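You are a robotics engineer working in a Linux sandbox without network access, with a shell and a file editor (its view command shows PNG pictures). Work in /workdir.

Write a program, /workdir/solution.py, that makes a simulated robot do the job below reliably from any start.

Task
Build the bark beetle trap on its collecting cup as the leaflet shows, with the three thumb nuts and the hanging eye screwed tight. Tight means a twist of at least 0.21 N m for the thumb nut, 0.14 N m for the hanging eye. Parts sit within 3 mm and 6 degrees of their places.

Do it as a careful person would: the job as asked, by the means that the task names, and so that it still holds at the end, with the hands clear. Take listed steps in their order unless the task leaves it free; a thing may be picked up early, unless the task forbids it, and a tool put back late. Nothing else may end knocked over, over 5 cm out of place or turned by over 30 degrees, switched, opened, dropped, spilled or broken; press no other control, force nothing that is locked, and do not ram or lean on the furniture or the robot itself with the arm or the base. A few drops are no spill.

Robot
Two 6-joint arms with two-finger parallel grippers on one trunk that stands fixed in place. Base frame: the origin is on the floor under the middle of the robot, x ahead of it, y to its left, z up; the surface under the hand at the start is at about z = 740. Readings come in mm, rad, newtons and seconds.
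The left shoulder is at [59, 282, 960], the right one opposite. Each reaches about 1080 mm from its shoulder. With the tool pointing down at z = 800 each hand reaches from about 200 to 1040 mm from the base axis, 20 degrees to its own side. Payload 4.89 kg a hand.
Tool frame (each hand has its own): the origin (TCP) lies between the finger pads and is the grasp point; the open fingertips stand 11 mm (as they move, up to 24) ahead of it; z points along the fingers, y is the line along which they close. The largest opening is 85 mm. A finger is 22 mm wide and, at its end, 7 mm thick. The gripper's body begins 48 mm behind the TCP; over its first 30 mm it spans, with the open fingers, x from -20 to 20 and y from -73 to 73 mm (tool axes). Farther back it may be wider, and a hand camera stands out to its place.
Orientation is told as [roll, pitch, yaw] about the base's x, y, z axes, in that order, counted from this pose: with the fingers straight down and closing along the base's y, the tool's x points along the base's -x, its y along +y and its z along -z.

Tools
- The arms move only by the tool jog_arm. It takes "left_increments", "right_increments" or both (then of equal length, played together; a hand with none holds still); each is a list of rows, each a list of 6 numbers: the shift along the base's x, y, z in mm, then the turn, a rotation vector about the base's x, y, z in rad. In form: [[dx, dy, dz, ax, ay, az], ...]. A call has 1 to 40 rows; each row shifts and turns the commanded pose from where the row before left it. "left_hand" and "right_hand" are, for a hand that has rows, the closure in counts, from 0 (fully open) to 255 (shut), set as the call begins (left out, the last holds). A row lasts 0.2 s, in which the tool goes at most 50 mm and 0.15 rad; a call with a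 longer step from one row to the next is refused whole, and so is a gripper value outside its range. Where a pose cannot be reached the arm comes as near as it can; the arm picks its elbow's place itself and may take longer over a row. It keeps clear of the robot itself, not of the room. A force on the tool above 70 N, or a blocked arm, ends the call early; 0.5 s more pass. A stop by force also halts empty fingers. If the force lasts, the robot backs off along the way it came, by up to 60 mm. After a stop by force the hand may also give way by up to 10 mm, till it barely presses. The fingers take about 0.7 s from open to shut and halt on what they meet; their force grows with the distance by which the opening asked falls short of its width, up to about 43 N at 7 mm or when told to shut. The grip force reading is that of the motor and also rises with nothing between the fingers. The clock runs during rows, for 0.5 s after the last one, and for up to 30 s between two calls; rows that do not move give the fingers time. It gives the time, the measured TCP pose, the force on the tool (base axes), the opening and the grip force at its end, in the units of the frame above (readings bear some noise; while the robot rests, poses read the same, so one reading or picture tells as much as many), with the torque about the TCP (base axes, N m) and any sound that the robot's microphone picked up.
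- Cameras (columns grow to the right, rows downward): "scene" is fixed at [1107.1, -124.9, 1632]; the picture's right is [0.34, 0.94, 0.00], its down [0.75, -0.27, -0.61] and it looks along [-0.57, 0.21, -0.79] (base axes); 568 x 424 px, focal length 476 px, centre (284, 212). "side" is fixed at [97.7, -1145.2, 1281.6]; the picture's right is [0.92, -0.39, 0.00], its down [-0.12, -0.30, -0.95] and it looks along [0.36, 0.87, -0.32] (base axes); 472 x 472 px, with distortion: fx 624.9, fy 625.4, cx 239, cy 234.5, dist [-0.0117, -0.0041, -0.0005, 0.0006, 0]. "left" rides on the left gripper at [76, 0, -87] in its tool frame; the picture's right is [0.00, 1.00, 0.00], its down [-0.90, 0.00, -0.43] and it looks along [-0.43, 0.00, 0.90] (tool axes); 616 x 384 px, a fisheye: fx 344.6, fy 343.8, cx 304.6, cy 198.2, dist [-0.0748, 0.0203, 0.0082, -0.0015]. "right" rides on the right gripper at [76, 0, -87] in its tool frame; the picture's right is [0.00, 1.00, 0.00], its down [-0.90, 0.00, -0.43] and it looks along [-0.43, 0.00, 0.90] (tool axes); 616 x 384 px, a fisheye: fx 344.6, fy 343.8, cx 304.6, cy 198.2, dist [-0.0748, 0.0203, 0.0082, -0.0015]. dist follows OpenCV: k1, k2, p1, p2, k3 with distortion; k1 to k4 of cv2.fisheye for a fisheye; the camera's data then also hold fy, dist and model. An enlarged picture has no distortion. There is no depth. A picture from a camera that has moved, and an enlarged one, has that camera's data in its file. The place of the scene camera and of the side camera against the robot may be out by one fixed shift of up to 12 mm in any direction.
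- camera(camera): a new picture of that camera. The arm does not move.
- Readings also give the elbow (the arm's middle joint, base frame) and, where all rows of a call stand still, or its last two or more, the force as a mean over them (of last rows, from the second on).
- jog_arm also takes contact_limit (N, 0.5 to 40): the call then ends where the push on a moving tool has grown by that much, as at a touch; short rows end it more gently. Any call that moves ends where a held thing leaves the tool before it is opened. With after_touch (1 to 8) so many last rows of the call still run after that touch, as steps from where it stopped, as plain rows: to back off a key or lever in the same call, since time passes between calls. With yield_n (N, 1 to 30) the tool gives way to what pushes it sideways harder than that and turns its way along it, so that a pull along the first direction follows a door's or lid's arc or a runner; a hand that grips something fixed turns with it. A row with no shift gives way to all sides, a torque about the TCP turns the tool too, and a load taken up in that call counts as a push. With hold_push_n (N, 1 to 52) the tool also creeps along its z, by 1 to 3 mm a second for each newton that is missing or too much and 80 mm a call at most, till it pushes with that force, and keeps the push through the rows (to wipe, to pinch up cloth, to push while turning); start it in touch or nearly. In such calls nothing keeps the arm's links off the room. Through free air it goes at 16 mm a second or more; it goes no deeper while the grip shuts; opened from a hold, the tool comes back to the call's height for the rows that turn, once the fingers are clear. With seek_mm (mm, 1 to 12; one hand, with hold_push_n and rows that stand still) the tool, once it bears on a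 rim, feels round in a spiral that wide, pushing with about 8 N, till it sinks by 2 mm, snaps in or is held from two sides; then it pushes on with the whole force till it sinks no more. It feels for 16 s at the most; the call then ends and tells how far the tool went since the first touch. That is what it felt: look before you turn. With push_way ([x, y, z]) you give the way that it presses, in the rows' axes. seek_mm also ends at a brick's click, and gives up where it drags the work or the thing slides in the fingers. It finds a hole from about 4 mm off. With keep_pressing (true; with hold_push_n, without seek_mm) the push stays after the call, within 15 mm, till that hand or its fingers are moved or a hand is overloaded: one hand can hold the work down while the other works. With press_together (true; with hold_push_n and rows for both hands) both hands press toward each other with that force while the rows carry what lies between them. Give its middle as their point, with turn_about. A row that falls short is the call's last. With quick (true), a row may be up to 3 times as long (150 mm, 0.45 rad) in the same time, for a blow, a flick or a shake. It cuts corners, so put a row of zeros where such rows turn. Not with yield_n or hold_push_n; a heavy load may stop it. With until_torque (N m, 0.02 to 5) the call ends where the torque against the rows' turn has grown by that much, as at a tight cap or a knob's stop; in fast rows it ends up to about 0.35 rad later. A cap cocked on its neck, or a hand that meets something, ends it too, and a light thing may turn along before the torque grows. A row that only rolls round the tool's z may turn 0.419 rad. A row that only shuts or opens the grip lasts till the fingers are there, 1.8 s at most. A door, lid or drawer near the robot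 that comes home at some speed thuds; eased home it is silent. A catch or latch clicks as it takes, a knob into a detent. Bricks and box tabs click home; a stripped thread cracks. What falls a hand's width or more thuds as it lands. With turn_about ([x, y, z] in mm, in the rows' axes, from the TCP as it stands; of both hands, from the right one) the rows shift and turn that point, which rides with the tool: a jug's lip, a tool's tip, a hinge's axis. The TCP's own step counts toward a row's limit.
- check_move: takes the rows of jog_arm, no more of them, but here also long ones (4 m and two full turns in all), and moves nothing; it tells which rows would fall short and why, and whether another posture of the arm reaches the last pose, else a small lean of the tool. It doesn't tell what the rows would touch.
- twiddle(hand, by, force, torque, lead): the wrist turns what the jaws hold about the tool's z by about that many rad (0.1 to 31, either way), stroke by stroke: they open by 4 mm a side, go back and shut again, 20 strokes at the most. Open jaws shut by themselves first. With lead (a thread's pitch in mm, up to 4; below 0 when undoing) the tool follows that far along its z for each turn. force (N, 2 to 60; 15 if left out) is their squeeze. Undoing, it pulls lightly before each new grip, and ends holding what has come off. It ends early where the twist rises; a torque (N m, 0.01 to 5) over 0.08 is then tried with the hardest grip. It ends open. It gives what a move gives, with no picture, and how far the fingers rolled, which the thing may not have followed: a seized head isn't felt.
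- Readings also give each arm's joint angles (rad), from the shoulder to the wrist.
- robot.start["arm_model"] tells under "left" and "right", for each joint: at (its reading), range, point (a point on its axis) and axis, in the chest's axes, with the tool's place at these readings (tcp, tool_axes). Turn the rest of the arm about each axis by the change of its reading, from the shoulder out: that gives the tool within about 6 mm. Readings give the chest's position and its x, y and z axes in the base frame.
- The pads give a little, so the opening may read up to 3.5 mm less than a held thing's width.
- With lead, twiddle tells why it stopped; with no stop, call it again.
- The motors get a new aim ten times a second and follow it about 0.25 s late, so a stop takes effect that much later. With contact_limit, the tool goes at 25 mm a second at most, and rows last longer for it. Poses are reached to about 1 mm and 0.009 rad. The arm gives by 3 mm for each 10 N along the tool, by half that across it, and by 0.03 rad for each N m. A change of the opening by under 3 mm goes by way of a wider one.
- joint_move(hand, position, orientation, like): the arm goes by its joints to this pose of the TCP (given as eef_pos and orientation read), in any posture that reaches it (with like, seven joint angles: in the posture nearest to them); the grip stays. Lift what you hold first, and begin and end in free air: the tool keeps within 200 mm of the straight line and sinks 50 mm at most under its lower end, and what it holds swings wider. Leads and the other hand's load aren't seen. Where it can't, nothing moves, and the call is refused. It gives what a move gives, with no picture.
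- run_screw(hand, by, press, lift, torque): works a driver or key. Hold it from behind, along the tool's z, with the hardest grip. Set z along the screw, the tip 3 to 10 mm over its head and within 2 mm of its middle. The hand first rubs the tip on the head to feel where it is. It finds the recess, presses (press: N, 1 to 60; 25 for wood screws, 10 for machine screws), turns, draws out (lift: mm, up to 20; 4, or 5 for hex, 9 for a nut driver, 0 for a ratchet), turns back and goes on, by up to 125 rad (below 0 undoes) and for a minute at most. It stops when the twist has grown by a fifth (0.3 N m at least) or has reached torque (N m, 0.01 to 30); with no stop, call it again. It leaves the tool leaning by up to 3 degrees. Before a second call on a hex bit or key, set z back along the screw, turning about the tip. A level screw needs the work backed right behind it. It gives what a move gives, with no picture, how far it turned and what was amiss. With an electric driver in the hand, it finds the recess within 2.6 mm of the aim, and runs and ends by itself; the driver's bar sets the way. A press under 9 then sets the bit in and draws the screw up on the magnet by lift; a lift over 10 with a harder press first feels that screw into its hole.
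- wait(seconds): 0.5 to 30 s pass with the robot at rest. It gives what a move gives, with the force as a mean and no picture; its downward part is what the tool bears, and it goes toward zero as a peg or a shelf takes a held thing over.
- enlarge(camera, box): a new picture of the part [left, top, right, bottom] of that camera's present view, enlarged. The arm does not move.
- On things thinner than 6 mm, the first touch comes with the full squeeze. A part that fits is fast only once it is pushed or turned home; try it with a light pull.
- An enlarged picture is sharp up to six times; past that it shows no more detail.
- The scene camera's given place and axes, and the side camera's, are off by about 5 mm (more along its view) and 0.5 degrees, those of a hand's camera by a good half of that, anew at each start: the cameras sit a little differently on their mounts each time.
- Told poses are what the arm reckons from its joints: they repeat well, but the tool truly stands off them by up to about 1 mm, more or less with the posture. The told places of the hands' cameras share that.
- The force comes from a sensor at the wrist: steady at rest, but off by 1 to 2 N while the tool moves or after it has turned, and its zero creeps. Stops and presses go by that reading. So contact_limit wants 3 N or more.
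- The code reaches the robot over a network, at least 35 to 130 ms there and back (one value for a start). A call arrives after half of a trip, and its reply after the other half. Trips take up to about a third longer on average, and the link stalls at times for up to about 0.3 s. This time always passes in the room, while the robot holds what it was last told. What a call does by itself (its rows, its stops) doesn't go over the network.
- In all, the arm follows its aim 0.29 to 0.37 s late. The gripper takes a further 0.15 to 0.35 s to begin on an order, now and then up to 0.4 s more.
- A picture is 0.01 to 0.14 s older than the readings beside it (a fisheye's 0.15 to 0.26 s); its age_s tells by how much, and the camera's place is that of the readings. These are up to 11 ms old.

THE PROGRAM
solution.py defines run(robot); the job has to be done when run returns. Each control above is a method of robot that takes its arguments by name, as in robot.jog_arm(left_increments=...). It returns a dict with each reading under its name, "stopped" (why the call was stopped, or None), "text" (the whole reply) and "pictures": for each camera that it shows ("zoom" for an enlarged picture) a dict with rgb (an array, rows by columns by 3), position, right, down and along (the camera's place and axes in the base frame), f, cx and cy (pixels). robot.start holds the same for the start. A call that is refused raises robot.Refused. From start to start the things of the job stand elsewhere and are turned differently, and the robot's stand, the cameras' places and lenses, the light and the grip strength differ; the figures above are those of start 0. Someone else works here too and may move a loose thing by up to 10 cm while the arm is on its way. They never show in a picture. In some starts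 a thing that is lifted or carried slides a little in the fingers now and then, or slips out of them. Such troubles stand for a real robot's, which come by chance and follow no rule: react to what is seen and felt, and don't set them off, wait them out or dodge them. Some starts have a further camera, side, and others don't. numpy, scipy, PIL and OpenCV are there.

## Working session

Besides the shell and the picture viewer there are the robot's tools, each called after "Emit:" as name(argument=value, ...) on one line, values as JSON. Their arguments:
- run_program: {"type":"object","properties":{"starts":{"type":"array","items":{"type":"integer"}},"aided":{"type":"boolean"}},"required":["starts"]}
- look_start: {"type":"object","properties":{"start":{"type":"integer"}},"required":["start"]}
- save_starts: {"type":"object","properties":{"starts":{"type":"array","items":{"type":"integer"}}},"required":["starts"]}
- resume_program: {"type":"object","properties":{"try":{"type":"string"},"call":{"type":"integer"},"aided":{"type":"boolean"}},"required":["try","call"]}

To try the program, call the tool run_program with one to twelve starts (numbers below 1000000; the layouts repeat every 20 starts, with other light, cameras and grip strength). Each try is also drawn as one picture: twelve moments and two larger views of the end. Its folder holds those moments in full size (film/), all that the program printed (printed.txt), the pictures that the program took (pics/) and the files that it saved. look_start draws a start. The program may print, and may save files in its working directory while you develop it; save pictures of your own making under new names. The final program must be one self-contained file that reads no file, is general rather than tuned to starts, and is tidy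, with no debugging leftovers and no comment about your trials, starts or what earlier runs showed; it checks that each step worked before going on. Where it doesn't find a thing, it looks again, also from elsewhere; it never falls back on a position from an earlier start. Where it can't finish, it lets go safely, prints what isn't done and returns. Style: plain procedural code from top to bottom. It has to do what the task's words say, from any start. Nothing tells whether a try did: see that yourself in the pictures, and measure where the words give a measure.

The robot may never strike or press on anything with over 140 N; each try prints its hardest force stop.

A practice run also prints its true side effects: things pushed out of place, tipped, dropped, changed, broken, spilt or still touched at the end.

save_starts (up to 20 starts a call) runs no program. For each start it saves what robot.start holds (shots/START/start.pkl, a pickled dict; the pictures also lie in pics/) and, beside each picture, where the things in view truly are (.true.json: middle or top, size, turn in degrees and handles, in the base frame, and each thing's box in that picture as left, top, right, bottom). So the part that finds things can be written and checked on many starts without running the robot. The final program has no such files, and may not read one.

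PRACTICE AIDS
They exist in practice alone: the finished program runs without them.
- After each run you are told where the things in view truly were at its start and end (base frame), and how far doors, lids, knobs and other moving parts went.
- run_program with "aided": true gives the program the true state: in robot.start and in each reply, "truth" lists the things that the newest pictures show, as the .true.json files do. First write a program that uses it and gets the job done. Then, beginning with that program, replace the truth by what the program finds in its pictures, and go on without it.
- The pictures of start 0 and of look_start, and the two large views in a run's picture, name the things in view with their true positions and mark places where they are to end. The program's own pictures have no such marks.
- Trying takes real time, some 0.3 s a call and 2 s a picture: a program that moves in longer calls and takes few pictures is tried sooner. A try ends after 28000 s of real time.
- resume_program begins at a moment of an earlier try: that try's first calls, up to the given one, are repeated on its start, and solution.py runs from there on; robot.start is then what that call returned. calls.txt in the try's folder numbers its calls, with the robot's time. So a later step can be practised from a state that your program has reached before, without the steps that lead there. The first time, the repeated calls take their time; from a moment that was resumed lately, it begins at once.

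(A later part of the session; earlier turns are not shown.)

```bash
cd /workdir && cat src/e_arm.py src/f_plan.py
```

```text
# ---------------------------------------------------------------- the arms' reach and room

DOWN = np.diag([-1.0, 1.0, -1.0, 1.0])
TRAVEL_Z = TABLE + 345.0
UPPER_ARM, FOREARM = 425.0, 392.0


def tool_pose(position, yaw=0.0, pitch=0.0):
    return pose(position, (0, 0, yaw)) @ pose(turn=(0, pitch, 0)) @ DOWN


def arm_posture(hand, tool):
    """The links (start, end, radius) and the wrist's roll for a tool pose, and whether the arm reaches it."""
    axis = tool[:3, 2]
    wrist = tool[:3, 3] - 242.0 * axis
    span = wrist - job.base[hand]
    heading = np.arctan2(span[1], span[0]) + SIDE[hand] * np.arcsin(min(1.0, 134.0 / np.hypot(*span[:2])))
    ahead = np.array([np.cos(heading), np.sin(heading), 0.0])
    left = np.array([-ahead[1], ahead[0], 0.0])
    forward = unit(np.cross(axis, left))
    knuckle = wrist - 100.0 * forward
    forearm_end = knuckle + SIDE[hand] * 127.0 * left
    out, rise = (forearm_end - job.base[hand]) @ ahead, forearm_end[2] - job.base[hand][2]
    stretch = np.hypot(out, rise)
    cosine = (stretch ** 2 + FOREARM ** 2 - UPPER_ARM ** 2) / (2 * stretch * FOREARM)
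    slope = np.arctan2(rise, out) - np.arccos(np.clip(cosine, -1, 1))
    elbow = forearm_end - FOREARM * (np.cos(slope) * ahead + (0, 0, np.sin(slope)))
    roll = np.arctan2(tool[:3, 1] @ forward, -tool[:3, 0] @ forward)
    links = [(wrist + 10 * forward, knuckle - 10 * forward, 44.0), (knuckle, forearm_end + SIDE[hand] * 20 * left, 46.0),
             (forearm_end + 22 * unit(forearm_end - elbow), elbow, 52.0)]
    crowds = np.hypot(*(wrist - job.base[OTHER[hand]])[:2]) < 330
    return SimpleNamespace(links=links, roll=roll, reaches=170 < out and stretch < 806 and abs(roll) < 2.9 and not crowds)


def reachable(hand, tool):
    """Whether the arm reaches the pose, coming straight down from its travel height."""
    return all(arm_posture(hand, frame).reaches for frame in (tool, at_height(tool, max(TRAVEL_Z, tool[2, 3]))))


def within_reach(hand, tool):
    """The pose, shifted towards the shoulder as far as is needed to reach it."""
    inward = unit(job.base[hand][:2] - tool[:2, 3])
    poses = (pose((*distance * inward, 0)) @ tool for distance in range(0, 400, 10))
    return next((frame for frame in poses if reachable(hand, frame)), tool)


def nearer_hand(point):
    return "left" if point[1] > 0 else "right"


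def clearance(hand, tool, opening, points):
    """The least distance from the hand and the arm to the points and, but for the fingertips, to the table."""
    half, tip = opening / 2, fingertip(opening)
    boxes = [((-11, half, tip - 38), (11, half + 7, tip)), ((-8, half, tip - 38), (8, half + 13, tip - 6)),
             ((-18, half, -48), (18, half + 32, tip - 38)), ((-18, half, -48), (18, min(half + 48, 73), tip - 55)),
             ((-20, 0, -95), (20, min(64 + half / 3, 73), -47)), ((65, 0, -115), (99, 15, -77)),
             ((0, 0, -123), (70, 6, -95)), ((-56, 0, -120), (0, 15, -77))]
    links = arm_posture(hand, tool).links
    corners = [(x, y, high[2]) for low, high in boxes[2:] for x in (low[0], high[0]) for y in (-high[1], high[1])]
    arm_bottom = min(min(start[2], end[2]) - radius for start, end, radius in links)
    local = apply(inverse(tool), points)
    local[:, 1] = np.abs(local[:, 1])
    local = local[np.abs(local[:, :2]).max(1) < 130]
    gaps = [np.linalg.norm(local - np.clip(local, low, high), axis=1) for low, high in boxes]
    gaps.append(np.hypot(np.maximum(np.hypot(local[:, 0], local[:, 1]) - 41, 0), np.maximum(local[:, 2] + 94, 0)))
    tall = points[points[:, 2] > arm_bottom - 15]
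    for start, end, radius in links:
        share = np.clip((tall - start) @ (end - start) / ((end - start) ** 2).sum(), 0, 1)
        gaps.append(np.linalg.norm(tall - start - np.outer(share, end - start), axis=1) - radius)
    gaps.append(np.r_[apply(tool, corners)[:, 2], arm_bottom - 20] - TABLE - 12)
    return float(np.concatenate(gaps).min())


def between_pads(tool, opening, points):
    """Whether the fingers would catch any of the points as they shut."""
    local = apply(inverse(tool @ up(fingertip(opening) - 19)), points)
    return bool(np.all(np.abs(local) < (12, opening / 2, 20), axis=1).any())


def skin(drums, spacing=7.0):
    """Points on the walls of drums (x, y, r, bottom, top)."""
    points = []
    for x, y, radius, bottom, top in drums:
        angles = np.linspace(0, 2 * np.pi, max(6, int(2 * np.pi * radius / spacing)), endpoint=False)
        for z in np.arange(top, bottom - 0.1, -1.5 * spacing):
            points.append(np.c_[x + radius * np.cos(angles), y + radius * np.sin(angles), z + 0 * angles])
    return np.vstack(points)


SKINS = {kind: skin([(0, 0, RADIUS[kind], 0, HEIGHT[kind])], 5.0) for kind in ROLLING + ("nut", "eye")}
SKINS.update(
    cup=skin(SHAPES["cup"].solids + at_rods(3.0, ROD_TOP, ROD_TOP) + [(0, 0, 46.3, 20, 60)]),
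    funnel=skin([(0, 0, 55, 42, 56)] + at_rods(10.5, 56, 56)),
    holder=skin([(0, 0, 14.6, 0, 22)] + at_rods(10.5, PLATE, PLATE)),
    roof=skin([(0, 0, 84, 3, 3), (0, 0, 12.8, 16, STUD_TOP)]),
    sieve=skin([(0, 0, 44, 4, 4), (0, 0, 7, 4, 24)]))
EAVES = skin([(0, 0, RADIUS["roof"] + 6, 50, ROD_TOP - 20)])


def obstacles(ignored=None):
    """Points on all that a hand could meet. As it comes straight down, the roof's edge reaches to the table."""
    eaves = [apply(job.cup.frame, EAVES) for part in job.fitted if part.kind == "roof"]
    skins = [apply(part.frame, SKINS[part.kind]) for part in job.parts + job.fitted if part is not ignored]
    return np.vstack([job.fixtures] + eaves + skins)


# ---------------------------------------------------------------- moving

REST = [0.0] * 6


def tool_now(hand):
    turn = Rotation.from_euler("xyz", job.reading[hand + "_orientation"]).as_rotvec()
    return pose(job.reading[hand + "_eef_pos"], turn) @ DOWN


def wrist_roll(hand):
    return -SIDE[hand] * job.reading[hand + "_joint angles"][-1]


def twist_felt(hand):
    """The torque against a tightening roll, less what the sensor drifts as the wrist rolls."""
    return job.reading[hand + "_moment"][2] - np.polyval(job.drift[hand], wrist_roll(hand))


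def drift_ahead(hand, angle):
    """How the torque reading will drift in a roll by this angle."""
    drift = np.polyval(job.drift[hand], wrist_roll(hand) + np.linspace(0, angle, 12))
    return drift - drift[0]


def closure(opening):
    return int(np.clip(round(255 * (1 - opening / 85.0)), 0, 255))


def rows_to(hand, target, stride):
    """Rows from the commanded pose to the target that roll the wrist the way its joint allows."""
    start = job.aim[hand]
    roll = arm_posture(hand, target).roll - arm_posture(hand, start).roll
    swing = step_between(start, target @ yawed(-roll))
    count = int(max(np.linalg.norm(swing[:3]) / stride, (np.linalg.norm(swing[3:]) + abs(roll)) / 0.145)) + 1
    shares = np.cumsum([0, 0.3, 0.7] + [1] * (count - 2) + [0.7, 0.3] if count > 2 else [0] + [1] * count) / count
    poses = [stepped(start, share * swing) @ yawed(share * roll) for share in shares]
    return [step_between(a, b).tolist() for a, b in zip(poses, poses[1:])]


def play(hand, rows, opening=None, **options):
    """Plays rows and keeps track of the commanded pose; tells whether they ran to their end."""
    if opening is not None:
        options[hand + "_hand"] = closure(opening)
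    for first in range(0, len(rows), 40):
        poses = [job.aim[hand]]
        for row in rows[first:first + 40]:
            poses += [stepped(poses[-1], share * np.array(row)) for share in np.linspace(0.1, 1, 10)]
        job.reading = job.robot.jog_arm(**{hand + "_increments": rows[first:first + 40]}, **options)
        now = tool_now(hand)
        misses = [np.linalg.norm((frame - now)[:3] * (70, 70, 70, 1)) for frame in poses]
        if job.reading["stopped"] or misses[-1] > 5:
            job.aim[hand] = poses[np.argmin(misses)] if min(misses) < 2 else now
            return False
        job.aim[hand] = poses[-1]
    return True


def move(hand, target, stride=45.0, **options):
    support = job.reading[hand + "_ft_force"][2]
    for _ in range(3):
        if play(hand, rows_to(hand, target, stride) + [REST], **options):
            return
        if job.reading["stopped"] or job.reading[hand + "_ft_force"][2] > support + 10:
            break
    raise Setback(f"the {hand} arm did not get where it was sent ({job.reading['stopped'] or 'it fell short'})")


def feel_towards(hand, target, limit=6.0, stride=5.0):
    """Moves slowly and stops at a touch; tells whether the way was free."""
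    return play(hand, rows_to(hand, target, stride) + [REST], contact_limit=limit)


def set_fingers(hand, opening):
    play(hand, [REST], opening=opening)


def rise(hand):
    """Lifts the hand and what it holds over everything on the table."""
    lift = TRAVEL_Z - job.aim[hand][2, 3]
    if job.held and job.held.hand == hand:
        lift = max(lift, TABLE + ROD_TOP + 20 - apply(job.aim[hand] @ job.held.hold, SKINS[job.held.kind])[:, 2].min())
    if lift > 2:
        move(hand, up(lift) @ job.aim[hand], 35.0)


def park(hand):
    rest = tool_pose((470, SIDE[hand] * 500, TRAVEL_Z + 15))
    if apart(job.aim[hand], rest) > 5:
        rise(hand)
        move(hand, rest)


def travel(hand, target, **options):
    """Goes to the target over everything on the table, with the other arm out of the way."""
    if SIDE[hand] * (target[1, 3] - job.aim[OTHER[hand]][1, 3]) < 450:
        park(OTHER[hand])
    above = at_height(target, max(TRAVEL_Z, target[2, 3]))
    rise(hand)
    move(hand, above, **options)
    if target[2, 3] < above[2, 3] - 0.5:
        move(hand, target, 35.0)


def look(hand, points=None, margin=0.0):
    """A picture from the hand's camera; with points, an enlarged one that shows them."""
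    tool, opening = tool_now(hand), job.reading[hand + "_opening"]
    if points is None:
        return make_view(job.robot.camera(camera=hand)["pictures"][hand], hand, tool, opening)
    lens = job.lens[hand]
    local = apply(inverse(tool @ job.mount[hand]), points)
    spots = np.vstack([pixels(lens, local + (shift, shift, 0)) for shift in (-margin, margin)])
    size = np.array(lens["rgb"].shape[1::-1])
    half = np.minimum(max(np.ptp(spots, axis=0).max() / 2, size[0] / 12), size / 2)
    middle = np.clip((spots.min(0) + spots.max(0)) / 2, half, size - half)
    box = [int(value) for value in (*(middle - half), *(middle + half))]
    return make_view(job.robot.enlarge(camera=hand, box=box)["pictures"]["zoom"], hand, tool, opening)


def begin(robot):
    start = robot.start
    job.robot, job.reading = robot, start
    job.aim = {hand: tool_now(hand) for hand in HANDS}
    job.base = {hand: np.add(start["chest position"], start["arm_model"][hand]["point"][0]) for hand in HANDS}
    job.lens, job.mount = start["pictures"], {}
    for hand in HANDS:
        camera = np.eye(4)
        camera[:3] = np.column_stack([job.lens[hand][key] for key in ("right", "down", "along", "position")])
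        job.mount[hand] = inverse(job.aim[hand]) @ camera
    job.parts, job.fitted, job.not_there, job.balked = [], [], [], []
    job.last_seen, job.drift = {}, {}
    job.cup = job.held = None
    job.surveys = 0


def look_down(hand):
    """A whole and an enlarged picture of the table under the hand."""
    return [look(hand), look(hand, apply(job.aim[hand], [(-10, 0, 300)]), 140)]


def survey_views():
    """Flies both hands over the table and looks down at each stop; each survey has other stops."""
    shift = ((0, 0), (-50, 50), (-20, -50), (-80, 0))[job.surveys % 4]
    job.surveys += 1
    views = []
    for hand in HANDS:
        rise(hand)
    stops = [(490, 0, 0.25), (650, 0, 0.22), (770, 0, -0.05), (770, 240, -0.05), (650, 240, 0.22), (490, 240, 0.25)]
    for x, y, pitch in stops:
        targets = {hand: tool_pose((x + shift[0], y + shift[1] - 105 + SIDE[hand] * 240, TRAVEL_Z), 0, pitch)
                   for hand in HANDS}
        for hand in sorted(HANDS, key=lambda hand: SIDE[hand] * (job.aim[hand] - targets[hand])[1, 3]):
            move(hand, targets[hand], opening=85)
        for hand in HANDS:
            views += look_down(hand)
    return views


def views_round(spot):
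    hand, views = nearer_hand(spot), []
    for ahead, aside in ((10, -40), (90, 40)):
        travel(hand, within_reach(hand, tool_pose((spot[0] + ahead, spot[1] + aside, TRAVEL_Z), 0, 0.2)), opening=85)
        views += look_down(hand)
    return views


def look_for(kinds):
    """Looks for missing parts: round the spot where one was last seen, then all over the table afresh."""
    views = []
    for kind in missing(kinds):
        if kind in job.last_seen:
            views += views_round(job.last_seen[kind])
            recognise(views, [kind], 0.41)
    if missing(kinds):
        views += survey_views()
        known, job.parts = job.parts, [part for part in job.parts if part is job.cup]
        recognise(views, COUNT, 0.41)
        for part in known:  # What the trap hides now may still be there.
            if missing([part.kind]) and not taken(middle_of(part)[:2], part.kind):
                job.parts.append(part)
        recognise(views, kinds)


# ---------------------------------------------------------------- choosing grips

# The width between the pads, and the height of the fingertips over the part's underside.
GRIP = {"sieve": (14.0, 8.0), "funnel": (4.0, 44.5), "short": (16.0, 24.0), "long": (16.0, 32.0),
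        "holder": (29.3, 8.0), "vial": (20.0, 24.0), "roof": (25.6, 18.0), "nut": (28.0, 7.5),
        "eye": (9.0, 18.0), "cup": (5.5, 46.0)}
# Parts that are held off their axis: how far from it, and at which angles from a rod.
OFF_AXIS = {"funnel": (53.6, np.radians(range(40, 81, 4))), "cup": (52.0, np.radians(range(50, 71, 2)))}
# How far over its seat a part may be let go, where the hand has no room to follow it down.
SLIDE = {"short": 80, "sieve": 40, "funnel": 80}
FINGER_ROOM = 12.0
# Angles between the hand and a part's axis: for one that stands, one that is to be stood up and one that stays lying.
UPRIGHT_TILTS = (0.0, 0.15, -0.15, 0.3, -0.3, 0.45, -0.45, 0.6, -0.6)
RIGHTING_TILTS = (0.8, -0.8, 1.0, -1.0, 0.65, -0.65)
CROSS_TILTS = (1.57, -1.57, 1.35, -1.35, 1.8, -1.8, 1.1, -1.1, 2.05, -2.05)


def width_in(kind, grip):
    """How wide a part is between the pads in this grip."""
    if abs(grip[2, 1]) > 0.8:
        return HEIGHT[kind]
    if kind == "eye" and (grip @ up(22))[2, 3] < 10:
        return 22.0
    return 2 * RADIUS[kind] if kind == "eye" and abs(grip[0, 1]) > 0.8 else GRIP[kind][0]


def grips(part, tilt):
    """The distinct poses of the tool in the part's frame, leaning by tilt about the line between the pads."""
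    kind, height = part.kind, GRIP[part.kind][1]
    if kind in OFF_AXIS:
        radius, angles = OFF_AXIS[kind]
        spots = [yawed(angle) @ pose((radius, 0, 0), (0, 0, side * np.pi / 2)) for angle in angles for side in (-1, 1)]
    elif kind in ("holder", "roof"):
        spots = spins(np.eye(4), THIRD / 8, THIRD)
    else:
        spots = [np.eye(4)] + [yawed(np.pi / 2)] * (kind == "eye" and lies(part))
    height += abs(tilt) * (-6 if kind in ("short", "long") else 3 if lies(part) else 5)
    tips = [spot @ pose((0, 0, height), (0, tilt, 0)) for spot in spots]
    if kind in SMALL and tilt in CROSS_TILTS:
        by_the_ends = pose((0, 0, HEIGHT[kind] / 2), (np.pi / 2, 0, 0)) @ pose(turn=(0, tilt, 0))
        tips += [spot @ by_the_ends @ pose((aside, 0, 0)) for spot in spots for aside in (0, -5, 5)]
    if kind == "eye" and tilt in CROSS_TILTS:
        tips += [spot @ pose((0, 0, 3), (0, tilt, 0)) for spot in spots]  # By its foot.
    depth = max(0.0, 6.5 - 11 * abs(np.cos(tilt)))
    return [tip @ DOWN @ up(depth - fingertip(width_in(kind, tip))) for tip in tips]


def near_obstacles(frame, ignored=None):
    points = obstacles(ignored)
    if ignored is job.cup:
        points = np.vstack([points, apply(frame, SKINS["cup"][SKINS["cup"][:, 2] > HEIGHT["cup"]])])
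    return points[np.linalg.norm(points[:, :2] - frame[:2, 3], axis=1) < 200 + 1.5 * (points[:, 2] - TABLE)]


def pose_cost(hand, tool, opening, points):
    """How awkward the pose is, for want of room and by the wrist's roll; infinite if it is impossible."""
    if tool[2, 2] > -0.5 or not reachable(hand, tool):
        return np.inf
    gap = clearance(hand, tool, opening, points)
    return np.inf if gap < 1.5 else 6 / min(gap, 15) + 0.05 * arm_posture(hand, tool).roll ** 2


def drawn_back(tool, distance):
    """The tool's pose, drawn up by the distance in the plane of its pads."""
    return pose(distance * unit((0, 0, 1) - tool[2, 1] * tool[:3, 1])) @ tool


def run_up(part):
    """How far before their grip the fingertips are still clear of the part."""
    return 32.0 if lies(part) else SKINS[part.kind][:, 2].max() - GRIP[part.kind][1] + 8


def hover_pose(part, tool):
    """Where the open hand looks at the part from, before it goes on to this pose."""
    return at_height(drawn_back(tool, 45), max(TABLE + 110, tool[2, 3] + max(45, 1.2 * run_up(part))))


def best_pickup(hand, part, grip, points):
    """The cheapest pose of the tool that gives this grip on a resting part: its cost, itself and the part's pose."""
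    width = width_in(part.kind, grip)
    frames = spins(part.frame, np.pi if lies(part) else SYMMETRY.get(part.kind, np.pi / 18))
    if part.kind in ("short", "long") and lies(part):
        frames += [end_for_end(part.kind, frame) for frame in frames]
    ways = [(frame, grip, 0.0) for frame in frames]
    if part.kind == "eye" and stands(part):
        # A hand that leans sideways tips the eye with it as it shuts.
        ways += [(frame @ pose((0, 0, 29), (lean, 0, 0)) @ up(-29), grip, 3.0) for frame in frames for lean in (-0.2, 0.2)]
    if part.kind == "nut":
        # Beside a tray's rim, the pads may have to stand a little off the nut's middle.
        ways += [(frame, grip @ pose((aside, 0, 0)), 0.7) for frame in frames for aside in (-4, 4)]
    options = []
    for frame, held, cost in ways:
        tips = apply(frame @ held, [(x, y * (width / 2 + 13), fingertip(width)) for x in (-11, 11) for y in (-1, 1)])
        lift = max(0.0, floor_at(middle_of(part)) + 1.5 - tips[:, 2].min())
        tool = up(lift) @ frame @ held
        turn = np.linalg.norm(step_between(job.aim[hand], tool)[3:]) * (apart(job.aim[hand], tool) < 30)
        repeats = sum((tool[:3, 1] @ other[:3, 1]) ** 2 for other in job.balked if apart(tool, other) < 25)
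        cost += pose_cost(hand, tool, width + FINGER_ROOM, points) + 0.5 * turn + 0.3 * lift + 2 * repeats
        if lift < 6:
            options.append((cost, tool, frame))
    best = (np.inf, tool, frame)
    for cost, tool, frame in sorted(options, key=lambda option: option[0]):
        if cost < best[0] and not between_pads(tool, width + FINGER_ROOM, points):
            cost += max(0.0, pose_cost(hand, hover_pose(part, tool), 85, points) - 0.85)
            best = min(best, (cost, tool, frame), key=lambda option: option[0])
    return best


def best_delivery(hand, part, target, grip, points):
    """The cheapest of the part's equal poses at the target, with its cost and the height that it is let go at."""
    kind, best = part.kind, (np.inf, target, 0.0)
    opening = width_in(kind, grip) + FINGER_ROOM
    step = np.pi if lean_of(target) > 1.2 else THIRD if SYMMETRY.get(kind) == THIRD else np.pi / 12
    for height in range(0, SLIDE.get(kind, 1) if apart(target, job.cup.frame) < 80 else 1, 4):
        if 0.02 * height + 0.4 < best[0]:
            for frame in spins(target, step):
                cost = pose_cost(hand, up(height) @ frame @ grip, opening, points) + 0.02 * height
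                best = min(best, (cost, frame, height), key=lambda option: option[0])
    return best


def plan_transfer(part, target, tilts=UPRIGHT_TILTS):
    """The best hand and grip to take the part from where it is to the target; the cost is infinite if there is none."""
    here, there = near_obstacles(part.frame, part), near_obstacles(target, part)
    best = SimpleNamespace(cost=np.inf)
    if lies(part):
        tilts = CROSS_TILTS if lean_of(target) > 1.2 else RIGHTING_TILTS
    for rank, tilt in enumerate(tilts):
        for hand in HANDS:
            for grip in grips(part, tilt):
                cost = 0.6 * ((rank + 1) // 2) + 0.4 * (SIDE[hand] * (part.frame - job.cup.frame)[1, 3] < 0)
                cost += best_pickup(hand, part, grip, here)[0]
                if cost + 0.4 < best.cost:
                    cost += best_delivery(hand, part, target, grip, there)[0]
                    if cost < best.cost:
                        best = SimpleNamespace(cost=cost, part=part, hand=hand, grip=grip)
        if rank % 2 == 0 and best.cost < 3.5 + 0.3 * rank:
            break
    return best


def free_places(kind, onward):
    """Bare spots for a part to stand on, clear of the trap and of the other parts, the best first."""
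    bulk = max(0.0, RADIUS[kind] - 18)
    spots = map_points(8 * np.argwhere(~grown(~job.bare, bulk)[::8, ::8]), TABLE)[:, :2]
    spots = spots[[not taken(xy) for xy in spots]]
    others = np.vstack([apply(other.frame, SKINS[other.kind]) for other in job.parts])
    room = KDTree(np.vstack([others, job.fixtures[job.fixtures[:, 2] > TABLE + 20]])[:, :2]).query(spots)[0] - bulk
    from_trap = KDTree([job.cup.frame[:2, 3], onward[:2, 3]]).query(spots)[0] - bulk
    costs = 200 / np.clip(np.minimum(room, job.inland[map_cells(spots)]), 1, 70) + from_trap / 300 + spots[:, 0] / 300
    places = []
    for index in np.argsort(costs):
        place = pose((*spots[index], floor_at(spots[index])))
        if room[index] > 30 and from_trap[index] > 160 and all(apart(place, other) > 40 for other in places):
            places.append(place)
    return places[:15]


def handy_cup_place():
    """The nearest place from which the hands can work upright over the rods, and the small parts in the way to it."""
    seats = [(0.0, 0.0)] + ROD_XY
    needs = {hand: np.zeros(4) for hand in HANDS}
    others = [part for part in job.parts if part is not job.cup]
    for part in others:
        hand = nearer_hand((part.frame - job.cup.frame)[:3, 3] - (0, 60, 0))
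        needs[hand] += (0, 20, 20, 20) if part.kind in ("short", "long", "nut") else (60, 0, 0, 0)
    start, radii = apply(job.cup.frame, at_rods(0.0, places=seats)), np.array([52, 15, 15, 15])
    room = cv2.distanceTransform(np.uint8(job.table & ~job.trays), cv2.DIST_L2, 5) * MAP_CELL
    best = (np.inf, job.cup.frame, [])
    for shift in sorted(((x, y, 0) for x in range(-180, 1, 10) for y in range(-100, 101, 10)), key=np.linalg.norm):
        cost = 35 * any(shift) + np.linalg.norm(shift)
        cost += sum(need * (not reachable(hand, tool_pose(seat + shift + (8, 0, 0))))
                    for hand in HANDS for need, seat in zip(needs[hand], start))
        if cost < best[0]:
            path = start + np.linspace(0, 1, 12)[:, None, None] * shift
            margins = (room[map_cells(path)].T - radii).min(1)
            in_the_way = []
            for part in others:
                gaps = np.linalg.norm((path - middle_of(part))[..., :2], axis=2) - radii - RADIUS[part.kind]
                if gaps.min() < min(10, gaps[0].min() - 1) or gaps[-1].min() < min(25, gaps[0].min() - 1):
                    in_the_way.append(part)
            cost += sum(np.inf if part.kind in LARGE else 50 for part in in_the_way)
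            if cost < best[0] and margins.min() > min(6, margins[0] - 1.5):
                best = (cost, pose(shift) @ job.cup.frame, in_the_way)
    return best[1:]
```

```bash
cd /workdir && cat src/g_handle.py
```

```text
# ---------------------------------------------------------------- measuring the hands, the trap and the parts

# How a fallen eye may lie, flat, propped or on edge: the height of its middle, its lean and its roll.
FALLEN_EYE = ((7.5, 1.78, 0), (11, 1.57, 0), (11, 1.57, -0.55), (11, 1.57, 0.55), (16, 1.33, np.pi / 2))


def set_cup(frame):
    job.cup.frame = frame
    for part in job.fitted:
        part.frame = frame @ part.seat


def forget(part):
    job.parts = [other for other in job.parts if other is not part]
    if part.score > 0.5 or part.kind not in job.last_seen:
        job.last_seen[part.kind] = middle_of(part)


def search_trap(top):
    """Looks round the trap's last place for its topmost funnel or its roof."""
    views, last = views_round(job.last_seen["cup"]), job.cup.frame
    level = PLATE if top.kind == "roof" else HEIGHT[top.kind]
    shifts = likely_spots(top_view(views, top.frame[2, 3] + level), top.kind, False, level) - last[:2, 3]
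    guesses = [guess for shift in shifts[np.linalg.norm(shifts, axis=1) < 150][:2]
               for guess in spins(pose((*shift, 0)) @ last @ yawed(-THIRD / 2), 0.03, THIRD)]
    if guesses:
        set_cup(max((search(view, trap_shape(), guesses, 5.0) for view in views[::2]), key=lambda option: option[0])[1])
        job.parts.append(job.cup)


def find_cup():
    if not covers():
        look_for(["cup"])
    elif missing(["cup"]):
        search_trap(covers()[-1])
    if missing(["cup"]):
        raise Setback("the cup is nowhere to be seen")
    set_cup(job.cup.frame)


def over_cup(hand):
    return within_reach(hand, tool_pose((*job.cup.frame[:2, 3], TRAVEL_Z)))


def first_guesses(view, part, fallen, reach):
    """Poses to fit a part from. A fallen eye needs several: it is nearly round, and may be propped on a rim."""
    kind, xy = part.kind, middle_of(part)[:2]
    if fallen and kind == "eye":
        guesses = [heading @ pose((0, 0, z), (0, lean, 0)) @ yawed(np.pi / 2 + roll) @ up(-HEIGHT[kind] / 2)
                   for z, lean, roll in FALLEN_EYE for heading in spins(pose((*xy, floor_at(xy))), np.pi / 27)]
        found = [search(view, SHAPES[kind], guesses[first:first + 9], reach) for first in range(0, len(guesses), 9)]
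        return [frame for _, frame in sorted(found, key=lambda option: -option[0])[:12]]
    if fallen and kind in LARGE and not stands(part):
        return [search(view, SHAPES[kind], [part.frame], reach, 2.0)[1]]
    return [rough_pose(view, kind, fallen, xy, reach)]


def locate(hand, part, reach):
    """Measures a resting part from where the hand is; gives the view and the part's pose."""
    kind = part.kind
    view = look(hand, apply(part.frame, SKINS[kind]), reach + 10 * (not stands(part)))
    for fallen in (not stands(part), stands(part)):
        enough = 0.45 if kind in LARGE else 0.65 if kind == "eye" and not fallen else 0.55
        freedom = (1.5, 1.5, 2, 0.02, 0.02, 0.03 if kind in LARGE else 0.2 if kind == "nut" else 0.1)
        if fallen and kind not in ROLLING:
            freedom = (3, 3, 4, 0.08, 0.08, 0.08)
        fits = [fit(view, CLOSE_SHAPES[kind], guess, freedom, pivot=pose(apply(guess, (0, 0, GRIP[kind][1] * fallen))))
                for guess in first_guesses(view, part, fallen, reach)]
        frame, agreeing = max(fits, key=lambda option: option[1] - 0.15 * min(abs(option[0][2, 0]), 0.5))
        if agreeing > max(0.35, enough - 0.06 * times_in_vain(part)):
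            part.score = 1.0
            return view, frame
    forget(part)
    job.not_there.append(part)
    raise Setback(f"the {NAME[kind]} is not where it was")


def calibrate(hand):
    """Rolls the wrist over the cup, to find how the camera sits on the hand and how the torque sensor drifts."""
    find_cup()
    above = over_cup(hand)
    rolls, torques, matches = np.linspace(-2.85, 2.85, 9), [], []
    for index, roll in enumerate(rolls):
        travel(hand, above @ yawed(roll - arm_posture(hand, above).roll), opening=85)
        torques.append(job.reading[hand + "_moment"][2])
        if index % 3 == 1:
            view, seen = locate(hand, job.cup, 10)
            frame = max(spins(seen, THIRD), key=lambda option: option[:3, 0] @ job.cup.frame[:3, 0])
            matches.append(match_edges(view, SHAPES["cup"], frame, 0.5))
    told = job.mount[hand]

    def errors(values, span):
        job.mount[hand] = stepped(told, values[:6] * (4, 4, 4, 0.01, 0.01, 1e-4))
        job.cup.frame = stepped(at_height(frame, TABLE), values[6:] * (9, 9, 0.1, 0.02, 0.02, 0.1))
        return np.r_[2 * weighed(matches, job.cup.frame, span), values]

    values = np.zeros(12)
    for span in (8.0, 2.0, 0.5):
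        values = least_squares(errors, values, args=(span,), method="lm").x
    errors(values, span)
    if min(agreement([match], job.cup.frame) for match in matches) < 0.3:
        job.mount[hand] = told
        raise Setback("the pictures of the cup do not agree")
    job.drift[hand] = np.polyfit(rolls, torques, 3)


def holds(part):
    return max(1.0, part.width - 5.0) < job.reading[part.hand + "_opening"] < part.width + 4.0


def measure_hold(part):
    """Measures how the part sits in the fingers; tells whether it was seen there."""
    tool = tool_now(part.hand)
    view = look(part.hand, apply(tool @ part.hold, SKINS[part.kind]), 14)
    spin = {"funnel": 0.08, "nut": 0.2, "holder": 0.05}.get(part.kind, 0.03)
    freedoms, margin = ((1, 0.5, 2, 0.02, 0.03, spin), (3, 0.5, 4, 0.04, 0.12, 2 * spin)), 0.06
    if part.kind == "eye":
        # The fingers hide most of the eye, and keep it square.
        freedoms, margin = ((1, 0.2, 1, 0.005, 0.01, 0.01), (3, 0.2, 4, 0.005, 0.1, 0.01)), 0.12
    pivot = tool @ up(fingertip(view.opening) - 6)
    (frame, agreeing), slid = (fit(view, CLOSE_SHAPES[part.kind], tool @ part.hold, freedom, pivot=pivot)
                               for freedom in freedoms)
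    if slid[1] > agreeing + margin:
        frame, agreeing = slid
    seen = agreeing > 0.35
    if part.kind == "eye":
        # The fingers' edges can pass for its ring, but not for its foot.
        foot = match_edges(view, shape(drums=SHAPES["eye"].drums), frame, 0.35, [(SHAPES["eye"], frame)])
        seen = agreement([foot], frame) > 0.7
    if seen:
        part.hold = inverse(tool) @ frame
    return seen and holds(part)


def measure_trap(hand, seat=np.eye(4)):
    """Measures the trap, and finely the rod ends or the stud over the seat; tells whether it was seen at its place."""
    screens = [(SHAPES[job.held.kind], tool_now(hand) @ job.held.hold)] if job.held else []
    view = look(hand, apply(job.cup.frame, SKINS["cup"]), 10)
    upright = at_height(levelled(job.cup.frame), TABLE - 0.7)
    (frame, agreeing), pushed = (fit(view, trap_shape(), upright, (shift, shift, 0.3, 0.002, 0.002, turn), screens)
                                 for shift, turn in ((2, 0.02), (8, 0.12)))
    if pushed[1] > agreeing + 0.02:
        frame, agreeing = pushed
    if agreeing < 0.33:
        return False
    on_stud, on_one_rod = seat[2, 3] > ROD_TOP, np.hypot(*seat[:2, 3]) > 1
    places = [seat[:2, 3]] if on_stud or on_one_rod else ROD_XY
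    top = seat[2, 3] - THREAD["eye"] + STUD_TOP - BOSS_TOP if on_stud else ROD_TOP
    if len(places) == 1:
        view = look(hand, apply(frame, at_rods(top - 10, places=places)), 20)
    screens += [(SHAPES[part.kind], frame @ part.seat) for part in job.fitted[-7:]]
    set_cup(fit(view, rods_shape(top - 60, places, top), frame, (0.5, 0.5, 0.1, 1e-4, 1e-4, 0.003), screens, near=True)[0])
    return True


def find_trap(hand):
    """Measures the trap from above, and looks for it if it is not at its place."""
    for _ in range(2):
        find_cup()
        travel(hand, over_cup(hand), opening=85)
        if measure_trap(hand):
            return
        forget(job.cup)
    raise Setback("the trap is not where it was")


def seated_part(hand, kind, seat):
    """Looks whether such a part rests in the seat, and gives it if so."""
    frame = job.cup.frame @ seat
    view = look(hand, apply(frame, SKINS[kind]), 10)
    if kind == "eye":
        frame = search(view, SHAPES[kind], spins(frame, 0.1, np.pi), 6.0)[1]
    freedom = (1.5, 1.5, 3, 0.02, 0.02, 0.2) if kind in THREAD else (1, 1, 2, 0.02, 0.02, 0.01)
    seen, agreeing = fit(view, CLOSE_SHAPES[kind], frame, freedom, [(rods_shape(SLEEVE_TOP), job.cup.frame)])
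    # Deep in the cup, the sieve's height shows only roughly.
    at_its_height = -4.5 - THREAD.get(kind, 0.0) < (seen - frame)[2, 3] < (10.0 if kind == "sieve" else 4.5)
    if agreeing > (0.6 if kind == "eye" else 0.5) and at_its_height and lean_of(seen) < 0.1:
        return SimpleNamespace(kind=kind, hand=hand, seat=seat, frame=seen)
    return None


# ---------------------------------------------------------------- picking and placing

# Where a part is aimed, along and across the camera's view, one try after the other.
AIMS = ((0, 0), (0, 0), (1.3, 0), (-1.3, 0), (0, 1.3), (0, -1.3), (2.6, 0), (-2.6, 0))


def aim_for(hand, tool):
    """The commanded pose that should bring the readings to this pose."""
    return stepped(tool, np.clip(step_between(tool_now(hand), job.aim[hand]), -1.5, 1.5) * (1, 1, 1, 0, 0, 0))


def lift_inland(part):
    """Lifts a part from beside the table's edge at a slant, so that it is carried well over the table."""
    hand, points = part.hand, obstacles()
    start = up(70) @ job.aim[hand]
    ends = [pose((x, y, 50)) @ start for x in range(-60, 61, 30) for y in range(-60, 61, 30)]
    for end in sorted(ends, key=lambda end: 0.3 * apart(start, end) - min(job.inland[map_cells(end[:3, 3])], 100)):
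        if apart(start, end) == 0:
            return
        if reachable(hand, end) and min(clearance(hand, tool, part.width + 30, points) for tool in (start, end)) > 20:
            move(hand, start, 35.0)
            return move(hand, end)


def grasp(plan):
    """Looks at the part from close by, lowers the fingers round it and shuts them."""
    hand, part = plan.hand, plan.part
    width, lay = width_in(part.kind, plan.grip), lies(part)
    tool = best_pickup(hand, part, plan.grip, near_obstacles(part.frame, part))[1]
    travel(hand, hover_pose(part, tool), opening=85)
    part.frame = locate(hand, part, 14)[1]
    cost, tool, frame = best_pickup(hand, part, plan.grip, near_obstacles(part.frame, part))
    if cost == np.inf or lies(part) != lay:
        raise Setback(f"the {NAME[part.kind]} needs another grip")
    go = travel if np.linalg.norm(step_between(job.aim[hand], tool)[3:]) > 0.25 else move
    before = drawn_back(tool, run_up(part))
    go(hand, at_height(before, job.aim[hand][2, 3]), opening=width + FINGER_ROOM)
    move(hand, aim_for(hand, before))
    if not feel_towards(hand, aim_for(hand, tool), 5.0, 4.0):
        touched = tool_now(hand)
        move(hand, drawn_back(touched, 1.5))
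        if touched[2, 3] > tool[2, 3] + 2:
            raise Setback(f"the hand met something beside the {NAME[part.kind]}")
    part.hand, part.width, part.frame, part.hold = hand, width, frame, inverse(tool_now(hand)) @ frame
    part.hold[1, 3] = inverse(plan.grip)[1, 3]
    twist = twist_felt(hand)
    set_fingers(hand, 0)
    if not holds(part) or abs(twist_felt(hand) - twist) > 0.25:
        set_fingers(hand, width + FINGER_ROOM)
        raise Setback(f"the fingers did not shut on the {NAME[part.kind]} alone")
    forget(part)
    job.held = part
    if part.kind in SMALL:
        lift_inland(part)


def release():
    part, job.held = job.held, None
    job.last_seen[part.kind] = (tool_now(part.hand) @ part.hold)[:3, 3]
    set_fingers(part.hand, part.width + FINGER_ROOM)
    rise(part.hand)


def delivery_of_held(target):
    return best_delivery(job.held.hand, job.held, target, inverse(job.held.hold), near_obstacles(target))


def set_down(place):
    """Stands the held part on a free place."""
    part, hand = job.held, job.held.hand
    place = delivery_of_held(place)[1]
    spot = np.zeros(MAP_SIZE, bool)
    spot[map_cells(place[:3, 3])] = True
    job.bare &= ~grown(spot, 20)
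    travel(hand, up(60) @ place @ inverse(part.hold))
    measure_hold(part)
    if feel_towards(hand, up(6) @ place @ inverse(part.hold), 4.0):
        feel_towards(hand, up(-4) @ place @ inverse(part.hold), 3.0, 1.5)
    still_held = holds(part)
    release()
    if still_held:
        part.frame = place
        job.parts.append(part)


def inspect(part):
    """Measures a part from as close above as a hand can come."""
    points = obstacles(part)
    options = [(pose_cost(hand, tool, 85, points) + z / 100, hand, tool) for hand in HANDS for z in (TABLE + 130, TRAVEL_Z)
               for tool in spins(tool_pose((*middle_of(part)[:2], z)), np.pi / 6)]
    cost, hand, tool = min(options, key=lambda option: option[0])
    if cost < np.inf:
        travel(hand, tool, opening=85)
        part.frame = locate(hand, part, 14)[1]


def shift_aside(part, onward):
    """Stands a part on a bare spot from which an upright hand can take it on to the onward pose.
    One that cannot be stood up from where it lies is laid where it can."""
    if not stands(part):
        inspect(part)
    places = free_places(part.kind, onward)
    stages = [(place, onward) for place in places]
    if lies(part):
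        stages += [(lying, place) for place in places[:5]
                   for lying in resting_poses(part.kind, True, place[:2, 3], place[2, 3], np.pi / 4)]
    for place, following in stages:
        plan = plan_transfer(part, place)
        if plan.cost < np.inf and plan_transfer(SimpleNamespace(kind=part.kind, frame=place), following, [0.0]).cost < 5:
            grasp(plan)
            return set_down(place)
    forget(part)
    job.not_there += [part] * bool(part.score < 1)
    raise Setback(f"neither hand can take the {NAME[part.kind]} from where it is")


def bring_cup_near():
    """Slides the cup by its wall to where the hands can work on it, if it stands too far away."""
    place, in_the_way = handy_cup_place()
    if apart(place, job.cup.frame) < 5:
        return
    for part in in_the_way:
        shift_aside(part, place @ up(ROD_TOP + 20))
    plan = plan_transfer(job.cup, place, [0.0])
    if plan.cost == np.inf:
        return
    grasp(plan)
    job.parts.append(job.cup)
    start = job.aim[plan.hand]
    for shift in ((0, 0), (place - job.cup.frame)[:2, 3]):
        feel_towards(plan.hand, pose((*shift, 1.5)) @ start, 15.0)
    set_cup(pose((*(job.aim[plan.hand] - start)[:2, 3], 0)) @ job.cup.frame)
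    release()
    find_trap(plan.hand)


def lead_in(part, seat, mouth):
    """Lines the held part up over its seat and feels it past the mouth; gives its seat as it is turned and aimed."""
    hand, kind = part.hand, part.kind
    clear = max(mouth, ROD_TOP) + 4
    back = {"funnel": 50, "nut": 16, "eye": 16, "short": 10, "long": 10}.get(kind, 0)
    holes = at_rods(0.0) if SYMMETRY.get(kind) == THIRD else [(0, 0, 0)]

    def tool_for(aim, z):
        return job.cup.frame @ at_height(aim, z) @ inverse(part.hold)

    for along, across in AIMS:
        ahead = unit(tool_for(seat, clear)[:3, 0] * (1, 1, 0))
        viewpoint = within_reach(hand, pose(-back * ahead) @ tool_for(seat, clear + 10))
        (move if apart(job.aim[hand], viewpoint) < back + 5 else travel)(hand, viewpoint)
        if not measure_hold(part):
            raise Setback(f"the {NAME[kind]} is not in the fingers as it was")
        if kind != "roof" and not measure_trap(hand, seat):
            raise Setback("the trap is not where it was")
        aim = pose(job.cup.frame[:3, :3].T @ (along * ahead + across * np.cross((0, 0, 1), ahead))) @ seat
        move(hand, aim_for(hand, tool_for(aim, clear + 6 * (mouth < ROD_TOP))), 25)
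        if mouth >= ROD_TOP or feel_towards(hand, aim_for(hand, tool_for(aim, mouth + 4)), 5.0):
            feel_towards(hand, aim_for(hand, tool_for(aim, mouth - (13 if kind in THREAD else 9))), 4.0, 2.0)
        if len(holes) > 1:
            measure_hold(part)
        depth = mouth - apply(inverse(job.cup.frame) @ tool_now(hand) @ part.hold, holes)[:, 2].max()
        if depth > (2.5 if kind == "eye" else 4.0):
            return aim
        print(f"The {NAME[kind]} did not go on; lining it up again.")
        move(hand, at_height(job.aim[hand], viewpoint[2, 3]), 15)
    raise Setback(f"the {NAME[kind]} does not go on")


def put(seat):
    """Brings the held part to its seat and gives it; a nut or the eye is only started on its thread."""
    part, hand, kind = job.held, job.held.hand, job.held.kind
    cost, frame, height = delivery_of_held(job.cup.frame @ seat)
    if cost == np.inf:
        raise Setback(f"the {NAME[kind]} cannot be brought to its seat with this grip")
    seat = inverse(job.cup.frame) @ frame
    mouths = {"sieve": HEIGHT["cup"], "vial": seat[2, 3] + 18, "funnel": ROD_TOP - LUG_BOTTOM, "eye": seat[2, 3] + 7}
    aim = lead_in(part, seat, mouths.get(kind, ROD_TOP))
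    if kind in THREAD:
        angle = min(1.5, 2.85 - wrist_roll(hand))
        rows = rows_to(hand, job.aim[hand] @ part.hold @ yawed(-angle) @ inverse(part.hold), 5.0)
        play(hand, rows, until_torque=0.12 + drift_ahead(hand, angle).max())
    else:
        feel_towards(hand, aim_for(hand, job.cup.frame @ up(height + 1.5) @ aim @ inverse(part.hold)), 5.0)
    release()
    part = seated_part(hand, kind, seat)
    if not part:
        raise Setback(f"the {NAME[kind]} is not seen in its seat")
    return part


def fetch(kind, seat):
    """Fetches a part of this kind and puts it in the seat, unless one is there already; gives the part."""
    if missing([kind]):
        hand = nearer_hand((job.cup.frame @ seat)[:3, 3])
        find_trap(hand)
        part = seated_part(hand, kind, seat)
        if part:
            return part
    if kind == "sieve":
        look_for(COUNT)
        bring_cup_near()
    if kind == "roof":
        for part in job.parts:
            if part.kind in THREAD and apart(part.frame, job.cup.frame) < 150:
                shift_aside(part, job.cup.frame @ up(ROD_TOP + 20))
    for _ in range(3):
        look_for([kind])
        target = job.cup.frame @ seat
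        parts = sorted((part for part in job.parts if part.kind == kind),
                       key=lambda part: apart(part.frame, job.cup.frame) + 1000 * lies(part))
        if not parts:
            raise Setback(f"no {NAME[kind]} is to be seen")
        best = SimpleNamespace(cost=np.inf)
        for part in parts:
            if best.cost > 4 and not (kind in THREAD and lies(part)):
                plan = plan_transfer(part, target, [0.0] if kind in THREAD else UPRIGHT_TILTS)
                best = min(best, plan, key=lambda option: option.cost)
        if best.cost < np.inf:
            if kind == "roof":
                find_trap(best.hand)  # Once in the hand, the roof hides the trap.
            grasp(best)
            return put(seat)
        shift_aside(parts[0], target)
    raise Setback(f"no {NAME[kind]} can be brought to its seat")
```

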